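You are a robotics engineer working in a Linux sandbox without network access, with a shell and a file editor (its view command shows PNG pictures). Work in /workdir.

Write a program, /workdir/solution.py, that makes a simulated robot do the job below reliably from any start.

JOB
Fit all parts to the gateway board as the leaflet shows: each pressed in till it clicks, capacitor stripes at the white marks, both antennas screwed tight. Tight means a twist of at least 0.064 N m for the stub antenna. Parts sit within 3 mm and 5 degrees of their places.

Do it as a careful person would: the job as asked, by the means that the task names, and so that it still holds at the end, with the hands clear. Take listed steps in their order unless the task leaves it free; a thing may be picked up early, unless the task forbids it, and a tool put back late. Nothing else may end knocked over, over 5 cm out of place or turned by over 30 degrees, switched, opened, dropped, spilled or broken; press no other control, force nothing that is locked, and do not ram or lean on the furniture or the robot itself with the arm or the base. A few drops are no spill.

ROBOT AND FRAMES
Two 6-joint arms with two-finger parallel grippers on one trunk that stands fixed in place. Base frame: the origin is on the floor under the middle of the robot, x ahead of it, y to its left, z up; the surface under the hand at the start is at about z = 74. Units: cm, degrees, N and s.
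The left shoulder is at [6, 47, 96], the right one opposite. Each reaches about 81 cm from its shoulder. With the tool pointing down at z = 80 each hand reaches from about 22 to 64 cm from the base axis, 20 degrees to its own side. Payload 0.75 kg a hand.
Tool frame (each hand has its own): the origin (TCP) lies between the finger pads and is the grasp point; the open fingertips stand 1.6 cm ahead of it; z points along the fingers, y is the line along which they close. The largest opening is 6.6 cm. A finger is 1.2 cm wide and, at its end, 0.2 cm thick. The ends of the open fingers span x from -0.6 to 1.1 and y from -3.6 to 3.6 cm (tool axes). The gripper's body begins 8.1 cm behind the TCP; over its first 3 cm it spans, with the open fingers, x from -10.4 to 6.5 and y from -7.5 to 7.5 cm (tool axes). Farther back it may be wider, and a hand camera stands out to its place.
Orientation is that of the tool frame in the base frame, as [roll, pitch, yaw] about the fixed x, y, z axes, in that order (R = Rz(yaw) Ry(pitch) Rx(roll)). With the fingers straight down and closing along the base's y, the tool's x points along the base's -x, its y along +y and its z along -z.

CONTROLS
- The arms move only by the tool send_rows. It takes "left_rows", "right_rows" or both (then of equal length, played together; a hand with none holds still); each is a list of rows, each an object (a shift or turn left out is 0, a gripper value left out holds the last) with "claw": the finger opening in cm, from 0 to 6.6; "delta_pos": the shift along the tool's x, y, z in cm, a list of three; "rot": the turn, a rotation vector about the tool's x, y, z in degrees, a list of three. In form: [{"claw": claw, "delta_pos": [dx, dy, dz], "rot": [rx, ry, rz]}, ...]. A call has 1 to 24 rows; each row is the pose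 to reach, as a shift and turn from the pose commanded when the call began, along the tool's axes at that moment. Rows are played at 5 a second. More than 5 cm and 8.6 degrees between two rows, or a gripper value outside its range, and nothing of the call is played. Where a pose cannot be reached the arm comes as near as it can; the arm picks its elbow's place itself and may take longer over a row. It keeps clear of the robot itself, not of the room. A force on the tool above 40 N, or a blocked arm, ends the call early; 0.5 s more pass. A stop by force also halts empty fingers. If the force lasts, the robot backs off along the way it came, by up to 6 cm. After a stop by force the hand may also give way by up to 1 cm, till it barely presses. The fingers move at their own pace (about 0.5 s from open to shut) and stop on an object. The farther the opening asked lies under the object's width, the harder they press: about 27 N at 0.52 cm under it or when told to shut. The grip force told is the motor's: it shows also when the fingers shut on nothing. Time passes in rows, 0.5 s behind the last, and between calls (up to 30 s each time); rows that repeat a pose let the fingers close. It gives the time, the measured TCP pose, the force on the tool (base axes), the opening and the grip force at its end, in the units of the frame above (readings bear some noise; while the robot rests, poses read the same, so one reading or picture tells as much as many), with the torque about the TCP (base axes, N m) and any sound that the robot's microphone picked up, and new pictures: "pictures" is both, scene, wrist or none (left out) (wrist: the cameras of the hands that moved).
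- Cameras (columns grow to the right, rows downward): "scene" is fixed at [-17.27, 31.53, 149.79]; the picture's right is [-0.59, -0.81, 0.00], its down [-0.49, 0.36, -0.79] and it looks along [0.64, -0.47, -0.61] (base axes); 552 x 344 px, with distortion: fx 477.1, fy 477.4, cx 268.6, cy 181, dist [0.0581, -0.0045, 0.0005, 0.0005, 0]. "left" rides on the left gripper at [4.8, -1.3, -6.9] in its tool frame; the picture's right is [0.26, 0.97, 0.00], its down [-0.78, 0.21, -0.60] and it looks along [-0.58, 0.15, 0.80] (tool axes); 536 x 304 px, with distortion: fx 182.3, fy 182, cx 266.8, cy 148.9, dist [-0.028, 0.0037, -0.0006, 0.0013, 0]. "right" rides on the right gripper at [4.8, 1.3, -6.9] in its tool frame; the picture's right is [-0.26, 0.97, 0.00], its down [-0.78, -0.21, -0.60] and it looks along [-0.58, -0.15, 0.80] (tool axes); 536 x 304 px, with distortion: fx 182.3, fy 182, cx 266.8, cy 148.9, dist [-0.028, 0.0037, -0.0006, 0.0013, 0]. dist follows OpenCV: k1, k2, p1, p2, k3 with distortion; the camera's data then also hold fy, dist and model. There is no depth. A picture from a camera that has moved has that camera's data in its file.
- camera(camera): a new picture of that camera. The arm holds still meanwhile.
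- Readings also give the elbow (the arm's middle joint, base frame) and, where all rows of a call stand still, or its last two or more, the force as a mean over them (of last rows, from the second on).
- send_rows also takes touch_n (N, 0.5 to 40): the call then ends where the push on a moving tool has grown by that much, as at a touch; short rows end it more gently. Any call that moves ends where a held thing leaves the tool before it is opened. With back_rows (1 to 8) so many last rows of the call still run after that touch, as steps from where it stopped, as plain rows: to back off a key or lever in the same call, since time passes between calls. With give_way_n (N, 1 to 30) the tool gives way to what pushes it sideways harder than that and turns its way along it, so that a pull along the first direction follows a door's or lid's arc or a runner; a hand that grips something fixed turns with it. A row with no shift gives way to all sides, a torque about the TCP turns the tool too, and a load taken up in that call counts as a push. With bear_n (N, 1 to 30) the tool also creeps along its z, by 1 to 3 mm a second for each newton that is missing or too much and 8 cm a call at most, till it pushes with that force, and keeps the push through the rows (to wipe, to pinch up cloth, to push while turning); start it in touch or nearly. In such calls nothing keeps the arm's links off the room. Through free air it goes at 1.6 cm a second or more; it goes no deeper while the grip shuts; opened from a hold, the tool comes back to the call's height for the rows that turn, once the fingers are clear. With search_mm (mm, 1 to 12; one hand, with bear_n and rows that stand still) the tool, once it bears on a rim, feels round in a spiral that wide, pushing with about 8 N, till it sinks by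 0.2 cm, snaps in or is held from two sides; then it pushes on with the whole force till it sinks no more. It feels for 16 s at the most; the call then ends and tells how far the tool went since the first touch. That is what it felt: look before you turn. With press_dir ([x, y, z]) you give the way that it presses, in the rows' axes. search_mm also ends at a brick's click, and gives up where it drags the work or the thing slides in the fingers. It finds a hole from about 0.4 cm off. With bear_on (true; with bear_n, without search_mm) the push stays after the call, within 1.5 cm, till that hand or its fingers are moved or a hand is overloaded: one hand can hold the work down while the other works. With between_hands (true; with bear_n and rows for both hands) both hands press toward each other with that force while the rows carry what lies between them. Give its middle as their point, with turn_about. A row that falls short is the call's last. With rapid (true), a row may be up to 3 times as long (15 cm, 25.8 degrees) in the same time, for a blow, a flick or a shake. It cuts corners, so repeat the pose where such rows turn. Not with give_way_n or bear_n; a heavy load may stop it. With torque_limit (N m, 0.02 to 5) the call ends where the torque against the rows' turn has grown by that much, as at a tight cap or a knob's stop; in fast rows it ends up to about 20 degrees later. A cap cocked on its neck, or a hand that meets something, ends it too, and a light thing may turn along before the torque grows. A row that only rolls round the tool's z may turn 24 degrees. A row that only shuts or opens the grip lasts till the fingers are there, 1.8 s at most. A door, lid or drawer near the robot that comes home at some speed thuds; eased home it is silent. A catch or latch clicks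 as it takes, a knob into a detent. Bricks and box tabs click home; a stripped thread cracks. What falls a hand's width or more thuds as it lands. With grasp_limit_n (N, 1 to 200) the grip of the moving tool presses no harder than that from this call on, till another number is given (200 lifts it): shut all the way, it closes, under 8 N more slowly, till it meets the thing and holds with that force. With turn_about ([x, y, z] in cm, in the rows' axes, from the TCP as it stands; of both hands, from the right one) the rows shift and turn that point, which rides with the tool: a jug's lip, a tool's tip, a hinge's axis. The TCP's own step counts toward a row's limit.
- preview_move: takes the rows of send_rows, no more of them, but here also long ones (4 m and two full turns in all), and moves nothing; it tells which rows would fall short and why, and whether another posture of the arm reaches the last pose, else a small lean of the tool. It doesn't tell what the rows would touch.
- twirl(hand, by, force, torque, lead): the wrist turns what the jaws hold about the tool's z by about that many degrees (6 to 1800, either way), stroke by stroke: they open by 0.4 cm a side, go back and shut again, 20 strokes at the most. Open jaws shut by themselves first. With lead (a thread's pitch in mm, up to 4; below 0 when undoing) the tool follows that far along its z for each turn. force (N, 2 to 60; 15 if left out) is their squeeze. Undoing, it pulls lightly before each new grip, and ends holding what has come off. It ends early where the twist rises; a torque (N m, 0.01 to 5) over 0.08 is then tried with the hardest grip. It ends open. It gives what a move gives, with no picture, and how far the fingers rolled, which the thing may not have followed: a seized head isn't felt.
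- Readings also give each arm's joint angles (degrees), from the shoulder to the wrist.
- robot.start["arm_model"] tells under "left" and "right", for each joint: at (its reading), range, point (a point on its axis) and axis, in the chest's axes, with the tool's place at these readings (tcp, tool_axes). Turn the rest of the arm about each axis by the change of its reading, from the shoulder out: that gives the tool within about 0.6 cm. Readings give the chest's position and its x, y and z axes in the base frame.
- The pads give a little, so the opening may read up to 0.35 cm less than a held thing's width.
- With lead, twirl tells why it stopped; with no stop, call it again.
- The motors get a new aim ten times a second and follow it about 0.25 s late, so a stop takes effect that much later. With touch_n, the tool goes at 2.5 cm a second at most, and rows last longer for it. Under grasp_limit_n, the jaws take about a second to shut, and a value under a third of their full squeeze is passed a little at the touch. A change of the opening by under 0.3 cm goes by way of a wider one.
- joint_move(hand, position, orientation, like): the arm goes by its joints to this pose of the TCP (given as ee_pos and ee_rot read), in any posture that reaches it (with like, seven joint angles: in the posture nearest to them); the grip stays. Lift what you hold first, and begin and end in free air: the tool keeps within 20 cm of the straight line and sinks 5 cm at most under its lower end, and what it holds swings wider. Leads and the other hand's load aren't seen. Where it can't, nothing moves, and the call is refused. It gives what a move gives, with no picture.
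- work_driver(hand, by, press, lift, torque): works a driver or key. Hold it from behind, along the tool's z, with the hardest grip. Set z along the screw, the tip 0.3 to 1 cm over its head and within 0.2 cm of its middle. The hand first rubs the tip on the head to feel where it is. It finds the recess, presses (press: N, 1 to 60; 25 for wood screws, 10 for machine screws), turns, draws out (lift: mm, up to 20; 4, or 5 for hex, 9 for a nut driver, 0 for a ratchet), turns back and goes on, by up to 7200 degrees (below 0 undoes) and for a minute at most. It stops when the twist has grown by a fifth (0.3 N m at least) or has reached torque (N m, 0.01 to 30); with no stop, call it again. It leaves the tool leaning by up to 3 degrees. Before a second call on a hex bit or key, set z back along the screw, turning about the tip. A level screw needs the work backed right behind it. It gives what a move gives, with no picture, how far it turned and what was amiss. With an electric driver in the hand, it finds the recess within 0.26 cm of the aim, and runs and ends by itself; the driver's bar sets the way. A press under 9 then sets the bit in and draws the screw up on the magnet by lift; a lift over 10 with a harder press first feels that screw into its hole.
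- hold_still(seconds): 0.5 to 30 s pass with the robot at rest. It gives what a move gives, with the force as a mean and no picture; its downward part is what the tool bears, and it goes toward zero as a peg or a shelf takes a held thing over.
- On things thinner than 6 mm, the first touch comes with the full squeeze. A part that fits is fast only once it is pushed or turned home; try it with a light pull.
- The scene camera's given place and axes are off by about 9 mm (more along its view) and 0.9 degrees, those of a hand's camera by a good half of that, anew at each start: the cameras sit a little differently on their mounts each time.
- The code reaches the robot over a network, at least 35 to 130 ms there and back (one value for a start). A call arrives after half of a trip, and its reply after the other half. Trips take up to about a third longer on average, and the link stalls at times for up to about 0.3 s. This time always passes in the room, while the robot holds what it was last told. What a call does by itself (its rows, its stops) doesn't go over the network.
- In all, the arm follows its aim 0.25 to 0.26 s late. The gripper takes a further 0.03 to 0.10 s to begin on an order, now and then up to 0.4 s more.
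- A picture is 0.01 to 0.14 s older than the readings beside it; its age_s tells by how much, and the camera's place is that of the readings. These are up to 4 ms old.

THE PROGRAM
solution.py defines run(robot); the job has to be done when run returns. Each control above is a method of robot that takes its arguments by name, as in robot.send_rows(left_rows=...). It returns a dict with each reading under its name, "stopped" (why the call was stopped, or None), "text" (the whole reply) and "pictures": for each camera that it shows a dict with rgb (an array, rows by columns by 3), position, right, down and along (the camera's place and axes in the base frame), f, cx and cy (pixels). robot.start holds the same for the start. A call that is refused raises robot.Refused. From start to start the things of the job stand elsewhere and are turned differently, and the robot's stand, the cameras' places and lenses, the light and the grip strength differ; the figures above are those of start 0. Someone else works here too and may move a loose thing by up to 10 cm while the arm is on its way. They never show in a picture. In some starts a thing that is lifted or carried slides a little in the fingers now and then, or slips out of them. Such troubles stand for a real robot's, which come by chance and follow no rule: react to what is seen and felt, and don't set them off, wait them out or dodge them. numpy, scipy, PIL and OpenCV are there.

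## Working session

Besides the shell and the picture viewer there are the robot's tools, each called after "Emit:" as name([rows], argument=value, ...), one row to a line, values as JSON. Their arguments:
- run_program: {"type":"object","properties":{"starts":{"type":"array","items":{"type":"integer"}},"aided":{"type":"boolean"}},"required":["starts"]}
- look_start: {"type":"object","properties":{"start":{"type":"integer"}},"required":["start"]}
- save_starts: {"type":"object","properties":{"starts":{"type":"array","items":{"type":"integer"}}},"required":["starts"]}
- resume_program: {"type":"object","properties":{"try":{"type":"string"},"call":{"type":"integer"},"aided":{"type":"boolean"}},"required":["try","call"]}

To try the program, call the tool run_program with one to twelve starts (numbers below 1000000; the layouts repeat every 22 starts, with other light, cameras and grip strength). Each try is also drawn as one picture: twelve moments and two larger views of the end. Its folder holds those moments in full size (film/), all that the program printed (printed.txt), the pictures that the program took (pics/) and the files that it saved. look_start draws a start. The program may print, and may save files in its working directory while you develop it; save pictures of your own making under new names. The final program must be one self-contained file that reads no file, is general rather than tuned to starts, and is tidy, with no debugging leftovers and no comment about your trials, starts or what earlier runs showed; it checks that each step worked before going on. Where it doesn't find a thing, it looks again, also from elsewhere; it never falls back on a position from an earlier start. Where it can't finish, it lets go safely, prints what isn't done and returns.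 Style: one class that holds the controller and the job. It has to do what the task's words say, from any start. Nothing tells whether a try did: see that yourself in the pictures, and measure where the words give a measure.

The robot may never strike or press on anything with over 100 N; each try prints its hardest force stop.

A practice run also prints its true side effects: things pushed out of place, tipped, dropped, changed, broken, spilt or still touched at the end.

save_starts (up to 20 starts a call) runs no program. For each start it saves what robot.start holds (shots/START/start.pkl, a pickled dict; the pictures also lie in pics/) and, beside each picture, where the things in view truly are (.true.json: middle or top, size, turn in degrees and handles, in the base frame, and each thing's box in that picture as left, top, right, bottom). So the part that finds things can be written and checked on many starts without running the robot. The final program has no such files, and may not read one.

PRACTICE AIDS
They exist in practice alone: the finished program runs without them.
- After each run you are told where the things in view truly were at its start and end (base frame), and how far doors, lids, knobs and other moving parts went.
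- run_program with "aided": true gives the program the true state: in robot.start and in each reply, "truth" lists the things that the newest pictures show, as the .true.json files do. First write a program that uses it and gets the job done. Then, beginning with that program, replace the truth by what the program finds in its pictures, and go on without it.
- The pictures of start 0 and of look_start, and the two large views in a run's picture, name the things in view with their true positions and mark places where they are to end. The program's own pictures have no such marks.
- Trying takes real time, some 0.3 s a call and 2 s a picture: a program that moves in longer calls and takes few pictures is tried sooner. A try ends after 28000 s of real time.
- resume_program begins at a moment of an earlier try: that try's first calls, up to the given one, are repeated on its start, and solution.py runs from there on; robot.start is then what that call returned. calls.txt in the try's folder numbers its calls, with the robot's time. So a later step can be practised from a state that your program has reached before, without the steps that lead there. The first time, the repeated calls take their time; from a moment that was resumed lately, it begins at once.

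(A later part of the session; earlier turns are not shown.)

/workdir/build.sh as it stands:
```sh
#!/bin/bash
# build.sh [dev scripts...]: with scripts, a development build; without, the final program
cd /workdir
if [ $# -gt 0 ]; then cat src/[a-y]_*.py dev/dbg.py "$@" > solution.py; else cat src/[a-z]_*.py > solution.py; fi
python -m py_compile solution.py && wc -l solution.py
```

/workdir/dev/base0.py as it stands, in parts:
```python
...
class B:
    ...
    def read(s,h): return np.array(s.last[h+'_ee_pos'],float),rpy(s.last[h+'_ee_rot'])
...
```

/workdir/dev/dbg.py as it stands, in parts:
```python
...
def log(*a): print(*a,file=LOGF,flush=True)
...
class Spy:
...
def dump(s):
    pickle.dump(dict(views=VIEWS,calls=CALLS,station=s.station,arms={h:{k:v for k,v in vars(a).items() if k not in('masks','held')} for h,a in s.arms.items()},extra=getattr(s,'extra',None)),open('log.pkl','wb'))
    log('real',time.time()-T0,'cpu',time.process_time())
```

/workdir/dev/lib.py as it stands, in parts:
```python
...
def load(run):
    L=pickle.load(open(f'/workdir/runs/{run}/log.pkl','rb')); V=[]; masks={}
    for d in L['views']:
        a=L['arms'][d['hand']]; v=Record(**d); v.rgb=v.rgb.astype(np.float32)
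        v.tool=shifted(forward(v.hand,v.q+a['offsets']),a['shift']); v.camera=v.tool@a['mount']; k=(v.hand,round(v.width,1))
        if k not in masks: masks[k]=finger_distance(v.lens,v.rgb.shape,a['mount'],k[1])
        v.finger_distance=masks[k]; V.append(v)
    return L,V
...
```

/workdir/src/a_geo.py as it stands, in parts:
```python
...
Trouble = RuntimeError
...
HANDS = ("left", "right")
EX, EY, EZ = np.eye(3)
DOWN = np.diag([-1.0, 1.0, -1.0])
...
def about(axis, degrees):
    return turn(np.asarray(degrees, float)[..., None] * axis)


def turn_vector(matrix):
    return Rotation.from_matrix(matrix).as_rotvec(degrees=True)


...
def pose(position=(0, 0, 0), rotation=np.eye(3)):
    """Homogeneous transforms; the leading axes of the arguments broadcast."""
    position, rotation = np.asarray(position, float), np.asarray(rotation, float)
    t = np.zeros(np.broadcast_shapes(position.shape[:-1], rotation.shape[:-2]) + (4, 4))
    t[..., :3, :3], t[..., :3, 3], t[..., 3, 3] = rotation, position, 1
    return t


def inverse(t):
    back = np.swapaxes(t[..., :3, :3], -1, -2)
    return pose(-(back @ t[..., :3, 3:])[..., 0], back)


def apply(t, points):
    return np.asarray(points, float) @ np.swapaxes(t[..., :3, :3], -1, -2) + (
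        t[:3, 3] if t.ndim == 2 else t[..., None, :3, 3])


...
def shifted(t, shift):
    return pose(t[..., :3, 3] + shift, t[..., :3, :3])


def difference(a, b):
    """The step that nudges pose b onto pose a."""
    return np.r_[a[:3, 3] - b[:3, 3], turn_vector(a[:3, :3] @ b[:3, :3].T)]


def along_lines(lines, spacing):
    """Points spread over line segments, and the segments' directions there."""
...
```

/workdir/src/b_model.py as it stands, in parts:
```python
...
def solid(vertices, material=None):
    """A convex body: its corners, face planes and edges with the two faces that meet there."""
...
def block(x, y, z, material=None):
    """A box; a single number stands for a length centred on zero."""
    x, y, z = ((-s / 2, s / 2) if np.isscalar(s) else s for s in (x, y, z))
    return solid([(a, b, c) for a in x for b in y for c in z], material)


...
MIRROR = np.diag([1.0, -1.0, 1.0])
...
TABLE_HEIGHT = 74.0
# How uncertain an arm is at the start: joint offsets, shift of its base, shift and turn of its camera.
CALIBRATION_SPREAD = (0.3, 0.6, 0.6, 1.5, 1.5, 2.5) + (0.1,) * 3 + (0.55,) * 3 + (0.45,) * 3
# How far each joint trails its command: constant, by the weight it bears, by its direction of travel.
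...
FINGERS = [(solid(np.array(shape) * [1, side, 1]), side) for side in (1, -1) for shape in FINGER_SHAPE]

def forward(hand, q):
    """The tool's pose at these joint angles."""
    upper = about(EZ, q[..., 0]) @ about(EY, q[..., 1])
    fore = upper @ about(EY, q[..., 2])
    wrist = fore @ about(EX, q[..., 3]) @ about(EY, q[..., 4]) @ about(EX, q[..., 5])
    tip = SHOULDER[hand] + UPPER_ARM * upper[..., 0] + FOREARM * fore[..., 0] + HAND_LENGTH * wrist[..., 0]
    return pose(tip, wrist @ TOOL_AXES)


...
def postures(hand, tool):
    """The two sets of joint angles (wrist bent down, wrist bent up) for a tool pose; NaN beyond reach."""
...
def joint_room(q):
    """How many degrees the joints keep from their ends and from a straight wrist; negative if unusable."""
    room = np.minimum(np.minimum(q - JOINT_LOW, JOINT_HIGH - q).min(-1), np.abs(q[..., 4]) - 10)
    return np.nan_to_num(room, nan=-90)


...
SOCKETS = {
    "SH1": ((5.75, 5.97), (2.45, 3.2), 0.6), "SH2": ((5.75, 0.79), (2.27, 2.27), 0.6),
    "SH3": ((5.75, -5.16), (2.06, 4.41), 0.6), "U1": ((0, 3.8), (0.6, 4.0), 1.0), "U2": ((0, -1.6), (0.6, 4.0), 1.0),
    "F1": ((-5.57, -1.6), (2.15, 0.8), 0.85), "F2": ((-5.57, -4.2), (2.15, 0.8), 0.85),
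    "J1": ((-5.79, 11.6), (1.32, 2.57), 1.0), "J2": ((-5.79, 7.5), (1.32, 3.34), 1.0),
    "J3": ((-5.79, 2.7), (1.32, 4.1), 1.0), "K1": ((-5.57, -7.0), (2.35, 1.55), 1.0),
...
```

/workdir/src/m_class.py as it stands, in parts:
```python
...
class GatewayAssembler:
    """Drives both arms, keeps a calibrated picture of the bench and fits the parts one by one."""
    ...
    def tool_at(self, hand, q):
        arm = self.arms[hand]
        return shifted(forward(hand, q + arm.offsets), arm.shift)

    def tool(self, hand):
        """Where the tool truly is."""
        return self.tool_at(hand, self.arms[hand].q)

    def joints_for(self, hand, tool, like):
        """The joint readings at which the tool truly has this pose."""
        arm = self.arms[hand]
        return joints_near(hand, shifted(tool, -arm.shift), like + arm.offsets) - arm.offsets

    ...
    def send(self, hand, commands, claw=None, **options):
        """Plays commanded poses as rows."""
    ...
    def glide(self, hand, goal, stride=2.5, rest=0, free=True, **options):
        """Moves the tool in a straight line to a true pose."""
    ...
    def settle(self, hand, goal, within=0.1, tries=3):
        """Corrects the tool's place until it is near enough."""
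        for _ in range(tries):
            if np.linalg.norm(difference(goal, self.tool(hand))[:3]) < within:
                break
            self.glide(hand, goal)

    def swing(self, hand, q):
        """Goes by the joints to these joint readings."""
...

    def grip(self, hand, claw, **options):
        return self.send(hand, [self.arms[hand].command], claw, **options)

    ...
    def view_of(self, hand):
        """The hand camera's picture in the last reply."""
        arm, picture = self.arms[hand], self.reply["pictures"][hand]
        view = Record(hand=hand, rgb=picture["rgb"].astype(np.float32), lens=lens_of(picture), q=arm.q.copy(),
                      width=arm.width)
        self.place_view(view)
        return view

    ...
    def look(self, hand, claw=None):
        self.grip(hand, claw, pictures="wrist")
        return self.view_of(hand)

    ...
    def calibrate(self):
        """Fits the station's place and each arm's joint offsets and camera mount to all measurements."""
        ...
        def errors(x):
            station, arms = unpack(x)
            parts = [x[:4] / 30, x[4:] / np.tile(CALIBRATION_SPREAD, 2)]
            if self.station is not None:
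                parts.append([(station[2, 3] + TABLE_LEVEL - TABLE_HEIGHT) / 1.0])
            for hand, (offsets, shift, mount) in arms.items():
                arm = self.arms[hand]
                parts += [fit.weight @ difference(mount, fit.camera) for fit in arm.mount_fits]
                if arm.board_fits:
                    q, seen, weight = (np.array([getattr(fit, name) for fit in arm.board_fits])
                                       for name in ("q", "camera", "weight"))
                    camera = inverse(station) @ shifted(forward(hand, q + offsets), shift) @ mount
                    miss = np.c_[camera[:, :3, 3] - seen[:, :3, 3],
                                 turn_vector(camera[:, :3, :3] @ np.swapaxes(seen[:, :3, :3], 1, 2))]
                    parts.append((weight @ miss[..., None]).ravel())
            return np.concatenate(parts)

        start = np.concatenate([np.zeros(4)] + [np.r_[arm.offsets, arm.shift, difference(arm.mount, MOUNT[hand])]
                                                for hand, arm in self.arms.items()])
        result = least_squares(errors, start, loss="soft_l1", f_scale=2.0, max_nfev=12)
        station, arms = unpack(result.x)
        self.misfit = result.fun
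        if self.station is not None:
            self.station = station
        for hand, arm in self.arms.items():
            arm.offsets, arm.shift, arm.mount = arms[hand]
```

View /workdir/v/a.png

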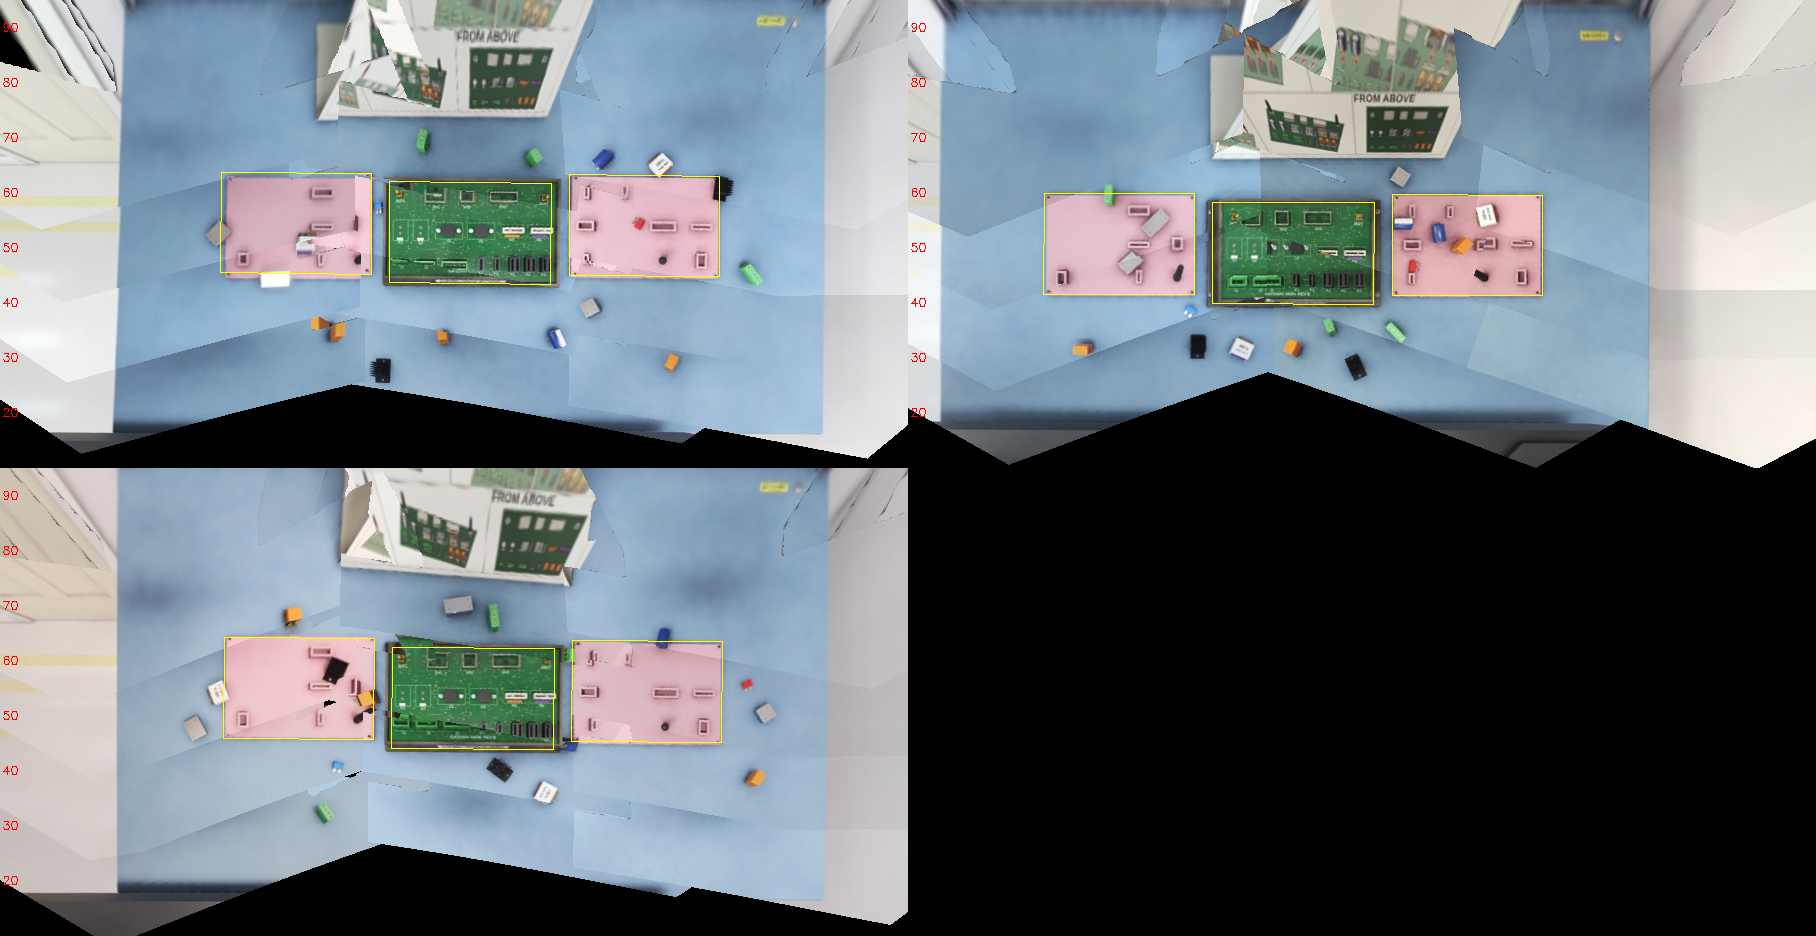

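```bash
cd /workdir/src; python - <<'E'
s=open('b_model.py').read()
s=s.replace("CALIBRATION_SPREAD = (0.3, 0.6, 0.6, 1.5, 1.5, 2.5)","CALIBRATION_SPREAD = (0.3, 0.4, 0.4, 3.0, 2.0, 3.0)")
s=s.replace("""

def forward(hand, q):""","""BRACKET = solid([(x, y, z) for x, z in ((-2, -11.5), (-6.3, -11.5), (-10.4, -9.6), (-11.3, -12), (-2, -14))
                 for y in (-2.3, 2.3)])
RAIL = block(4.4, 15.0, (-11.5, -8.1))


def skin(body, spacing):
    \"\"\"Points spread over a body's surface, its corners among them.\"\"\"
    points = [body.vertices, along_lines(body.lines, spacing / 2)[0]]
    for a, b, c in body.triangles:
        n = int(2 * max(np.linalg.norm(b - a), np.linalg.norm(c - a)) / spacing) + 1
        s, t = np.mgrid[0:n + 1, 0:n + 1].reshape(2, -1) / n
        points.append((a + np.outer(s, b - a) + np.outer(t, c - a))[s + t <= 1])
    points = np.concatenate(points)
    first = np.unique(np.floor(points / spacing), axis=0, return_index=True)[1]
    return points[np.union1d(first, np.arange(len(body.vertices)))]


def finger_skin():
    fine = skin(FINGERS[0][0], 0.35)
    coarse = np.r_[skin(FINGERS[0][0], 0.8), skin(FINGERS[1][0], 1.3)]
    return np.r_[fine[fine[:, 2] > 0], coarse[coarse[:, 2] <= 0]]


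FINGER_SKIN = finger_skin()
BODY_SKIN = np.r_[skin(BRACKET, 1.8), skin(RAIL, 1.8)]
CAMERA_SKIN = skin(block(1.8, 1.8, (-1.9, 0)), 1.0)


def hand_skin(mount, width):
    \"\"\"Points on the hand in the tool's frame, and the room that each should keep beyond the fingertips' own.\"\"\"
    finger = FINGER_SKIN + width / 2 * EY
    points = np.r_[finger, finger @ MIRROR, BODY_SKIN, apply(mount, CAMERA_SKIN)]
    return points, np.clip(0.07 * (0.5 - points[:, 2]), 0, 0.6)


def clearance(tools, points, margins, obstacles, limit=2.0):
    \"\"\"For each tool pose, the least distance (up to the limit) of the points from the table and the obstacles.\"\"\"
    placed = apply(tools, points).astype(np.float32)
    room = np.minimum((placed[..., 2] - TABLE_HEIGHT - margins).min(-1), limit)
    corners = [apply(place, body.vertices) for body, place in obstacles]
    reach = limit + margins.max()
    low = placed[..., 2] < max(c[:, 2].max() for c in corners) + reach
    owner, index = np.nonzero(low)
    placed = placed[low]
    for (body, place), corner in zip(obstacles, corners):
        near = np.ones(len(placed), bool)
        for axis in range(3):
            near &= np.abs(placed[:, axis] - (corner[:, axis].min() + corner[:, axis].max()) / 2) < (
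                np.ptp(corner[:, axis]) / 2 + reach)
        if near.any():
            distance = (apply(inverse(place), placed[near]) @ body.planes[:, :3].T + body.planes[:, 3]).max(1)
            np.minimum.at(room, owner[near], distance - margins[index[near]])
    return room


def forward(hand, q):""")
open('b_model.py','w').write(s)
s=open('m_class.py').read()
s=s.replace("""    def grip(self, hand""","""    def obstacles(self):
        if self.station is None:
            return [(block(200, 200, (TABLE_HEIGHT, TABLE_HEIGHT + 7)), np.eye(4))]
        return [(block((-30, 16), 130, (0, 4.0)), self.station),
                (solid([(x, y, z) for x, z in ((16, -3), (24, 25), (40, -3)) for y in (-24, 24)]), self.station)]

    def swing_room(self, hand, start, end, obstacles):
        \"\"\"The hand's least clearance on the way between two sets of joint angles.\"\"\"
        arm = self.arms[hand]
        count = int(np.abs(end - start).max() / 4) + 2
        tools = self.tool_at(hand, np.linspace(start, end, count))
        return clearance(tools, *hand_skin(arm.mount, arm.width), obstacles, 4.0).min()

    def posture(self, hand, tool):
        \"\"\"The joint readings best suited for a true tool pose, or None beyond reach.\"\"\"
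        arm = self.arms[hand]
        both = postures(hand, shifted(tool, -arm.shift)) - arm.offsets
        room = joint_room(both)
        if room.max() < 0:
            return None
        return both[np.argmax(np.where(room < 0, -999, np.minimum(room, 15) - 0.1 * np.abs(both[:, 3])))]

    def travel(self, hand, q):
        \"\"\"Goes to joint readings, rising first and coming down last as far as the things between demand.\"\"\"
        arm = self.arms[hand]
        obstacles = self.obstacles()
        start, goal = self.tool(hand), self.tool_at(hand, q)

        def raised(tool, like, height):
            lifted = shifted(tool, max(0, height - tool[2, 3]) * EZ)
            return lifted, self.joints_for(hand, lifted, like)

        for height in TABLE_HEIGHT + np.array([0, 10, 13, 16, 19, 22, 26]):
            (up, q_up), (over, q_over) = raised(start, arm.q, height), raised(goal, q, height)
            if not np.isnan(q_up + q_over).any() and self.swing_room(hand, q_up, q_over, obstacles) > 1.5:
                break
        else:
            raise Trouble("no free way for the %s hand" % hand)
        if up[2, 3] > start[2, 3] + 0.1:
            self.glide(hand, up, 3.0)
        self.swing(hand, q_over)
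        if over[2, 3] > goal[2, 3] + 0.1:
            self.glide(hand, goal, 3.0)

    def grip(self, hand""")
s=s.replace("TABLE_HEIGHT) / 1.0])","TABLE_HEIGHT) / 0.08])")
s=s.replace("""        result = least_squares(errors, start, loss="soft_l1", f_scale=2.0, max_nfev=12)
""","""        start = least_squares(errors, start, max_nfev=5).x
        result = least_squares(errors, start, loss="soft_l1", f_scale=2.0, max_nfev=6)
""")
open('m_class.py','w').write(s)
E
cd ../dev; cat > phys0.py <<'E'
def tilted(yaw,lean): return about(EZ,yaw)@about(EY,-lean)@DOWN
def goto(s,h,T):
    q=s.posture(h,T)
    if q is None: log('skip',h,T[:3,3]); return False
    s.travel(h,q); return True
def preset(s,d):
    s.station=np.array(d['station'])
    for h in HANDS:
        for k in ('offsets','shift','mount','lag'): setattr(s.arms[h],k,np.array(d[h][k]))
def tr(s,name,near):
    c=[t for t in s.robot.truth if t['name']==name]; t=min(c,key=lambda t:np.linalg.norm(np.array(t['centre'][:2])-near[:2])); return t
def tpose(t): return pose(t['centre'],about(EZ,t['yaw']))
def inhand(s,h,name):
    T=s.tool(h); t=tr(s,name,T[:3,3]); log('TRUTH',name,'in tool',apply(inverse(T),t['centre']),'in board',apply(inverse(s.station),t['centre']),'yaw',t['yaw'],'tilt',t['tilt']); return t
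E
cat > t7.py <<'E'
from lib import *
import sys
exec(open('../src/m_class.py').read())
L=pickle.load(open(f'../runs/{sys.argv[1]}/log.pkl','rb'))
s=GatewayAssembler.__new__(GatewayAssembler); s.station=L['station']; s.arms={h:Record(**a) for h,a in L['arms'].items()}
s.arms['left'].board_fits=[]
if len(sys.argv)>2: s.arms['right'].board_fits=s.arms['right'].board_fits[:int(sys.argv[2])]
s.calibrate(); a=s.arms['right']; print(s.station[:3,3],turn_vector(s.station[:3,:3]),a.offsets,a.shift,file=sys.stderr)
print('CAL=',{'station':s.station.tolist(),**{h:{k:getattr(a,k).tolist() for k in('offsets','shift','mount','lag')} for h,a in s.arms.items()}})
print(len(FINGER_SKIN),len(BODY_SKIN),len(CAMERA_SKIN),file=sys.stderr)
E
python t7.py 006_start0 7 > cal0.py
cat > x2.py <<'E'
def standing(s,name,near,sock,width,tipz,height,closing_yaw,seatyaw,mode):
    h='right'; s.tag=name; log('=====',name)
    near=np.array(near,float)
    for i in range(2):
        t=tr(s,name,near); near=np.array(t['centre']); yaw=(t['yaw']+closing_yaw+90)%180-90
        R=tilted(yaw,0); G=pose(np.r_[near[:2],t['foot_top_z'][0]+tipz]-R@[.35,0,1.55],R)
        goto(s,h,shifted(G,9*EZ)); s.look(h,min(6.6,width+2)); 
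        if np.linalg.norm(np.array(tr(s,name,near)['centre'])-near)<.2: break
    s.glide(h,shifted(G,2.5*EZ)); s.settle(h,shifted(G,2.5*EZ)); s.glide(h,G,1.0,pictures='wrist'); s.view_of(h); log('err',difference(s.tool(h),G)); inhand(s,h,name)
    s.look(h,max(0,width-1.0)); inhand(s,h,name)
    s.glide(h,shifted(G,4*EZ),1.0,pictures='wrist'); s.view_of(h); t=inhand(s,h,name)
    held=inverse(s.tool(h))@pose(t['centre'],about(EZ,yaw)); held[1,3]=0
    (x,y),_,top=SOCKETS[sock]; S=s.station@pose([x,y,top+height/2],about(EZ,seatyaw))@inverse(held)
    goto(s,h,shifted(S,5*EZ)); s.look(h); inhand(s,h,name)
    s.glide(h,shifted(S,1.0*EZ),1.5); s.settle(h,shifted(S,1.0*EZ)); s.glide(h,shifted(S,.2*EZ),.4); s.settle(h,shifted(S,.2*EZ),.07); s.look(h); inhand(s,h,name); log('err',difference(s.tool(h),S))
    c=s.arms[h].command
    for d in np.arange(.3,2.5,.3):
        r=s.send(h,[shifted(c,-d*EZ)]); log('   depth',round(d,1),difference(s.tool(h),S))
        if r['stopped'] or 'click' in r['text']: break
    s.look(h); inhand(s,h,name)
    if 'click' not in r['text']:
        s.arms[h].command=s.arms[h].command if not r['stopped'] else s.arms[h].reading
        r=s.grip(h,None,bear_n=25,search_mm=4); log(difference(s.tool(h),S)); s.arms[h].command=s.arms[h].reading; s.look(h); inhand(s,h,name)
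    s.glide(h,s.tool(h),free=False); s.grip(h,width+.6); s.glide(h,shifted(s.tool(h),6*EZ),1.5,pictures='wrist'); s.view_of(h); inhand(s,h,name)
def run(robot):
    s=GatewayAssembler(Spy(robot)); preset(s,CAL)
    try:
        goto(s,'left',pose([25,45,100],DOWN))
        standing(s,'small shield can',[39.7,-47.1],'SH2',2.7,.35,1.2,0,0,0)
        standing(s,'heat sink',[27.8,-9.3],'U2',2.6,.7,2.0,0,90,0)
        standing(s,'five-way terminal plug',[46.3,-75.4],'J3',1.4,1.3,2.5,0,90,0)
        standing(s,'plug-in relay',[33.6,-20.5],'K2',2.4,2.0,3.4,0,90,0)
    except Exception: log(traceback.format_exc())
    dump(s)
E
../build.sh dev/cal0.py dev/phys0.py dev/x2.py
```

```text
865 solution.py[ 52.576 -26.112  76.832] [ 0.     0.    -0.695] [ 0.    -0.258  0.237 -3.149  2.014 -4.465] [ 0.     0.    -0.051]
181 158 12
```

Emit:
run_program(starts=[0], aided=true)

```text
start 0: the program ran to its end; ended at 198 s after 126 calls; force stops 0; side effects: none; picture: runs/007_start0/film.png
truly, at the start (base frame, cm): medium shield can middle [53.1, 21.1, 74.9], turned 135.0 degrees; small shield can middle [39.7, -47.1, 74.6], turned 29.0 degrees; long shield can middle [44.9, 11.1, 75.0], turned -87.0 degrees; heat sink middle [61.7, -70.5, 75.4], turned -7.0 degrees; heat sink middle [27.8, -9.3, 75.0], turned -2.0 degrees; blade fuse middle [55.2, -55.4, 74.7], turned -122.0 degrees; blade fuse middle [57.4, -8.4, 74.6], turned -84.0 degrees; three-way terminal plug middle [66.3, -35.7, 75.2], turned 34.0 degrees; four-way terminal plug middle [68.8, -16.6, 75.2], turned -12.0 degrees; five-way terminal plug middle [46.3, -75.4, 75.2], turned 38.0 degrees; plug-in relay middle [34.9, 0.2, 75.7], turned 88.0 degrees; plug-in relay middle [29.4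, -61.6, 75.7], turned 65.0 degrees; plug-in relay middle [33.6, -20.5, 75.7], turned 96.0 degrees; capacitor middle [66.4, -48.9, 75.1], turned -135.0 degrees; capacitor middle [33.8, -40.4, 75.1], turned -65.0 degrees; radio card middle [65.9, -59.2, 74.8], turned 134.0 degrees
truly, at the end (base frame, cm): medium shield can middle [53.1, 21.1, 74.9], turned 135.0 degrees; small shield can middle [57.9, -23.2, 77.5], turned 0.0 degrees; long shield can middle [44.9, 11.1, 75.0], turned -87.0 degrees; heat sink middle [61.7, -70.5, 75.4], turned -7.0 degrees; heat sink middle [53.0, -26.6, 78.0], turned 90.0 degrees; blade fuse middle [55.2, -55.4, 74.7], turned -122.0 degrees; blade fuse middle [57.4, -8.4, 74.6], turned -84.0 degrees; three-way terminal plug middle [66.3, -35.7, 75.2], turned 34.0 degrees; four-way terminal plug middle [68.8, -16.6, 75.2], turned -12.0 degrees; five-way terminal plug middle [49.3, -23.2, 77.3], turned 91.0 degrees; plug-in relay middle [34.9, 0.2, 75.7], turned 88.0 degrees; plug-in relay middle [29.4, -61.6, 75.7], turned 65.0 degrees; plug-in relay middle [48.2, -33.7, 78.5], turned -90.0 degrees; capacitor middle [66.4, -48.9, 75.1], turned -135.0 degrees; capacitor middle [33.8, -40.4, 75.1], turned -65.0 degrees; radio card middle [51.7, 5.5, 75.1], turned 89.0 degrees
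```

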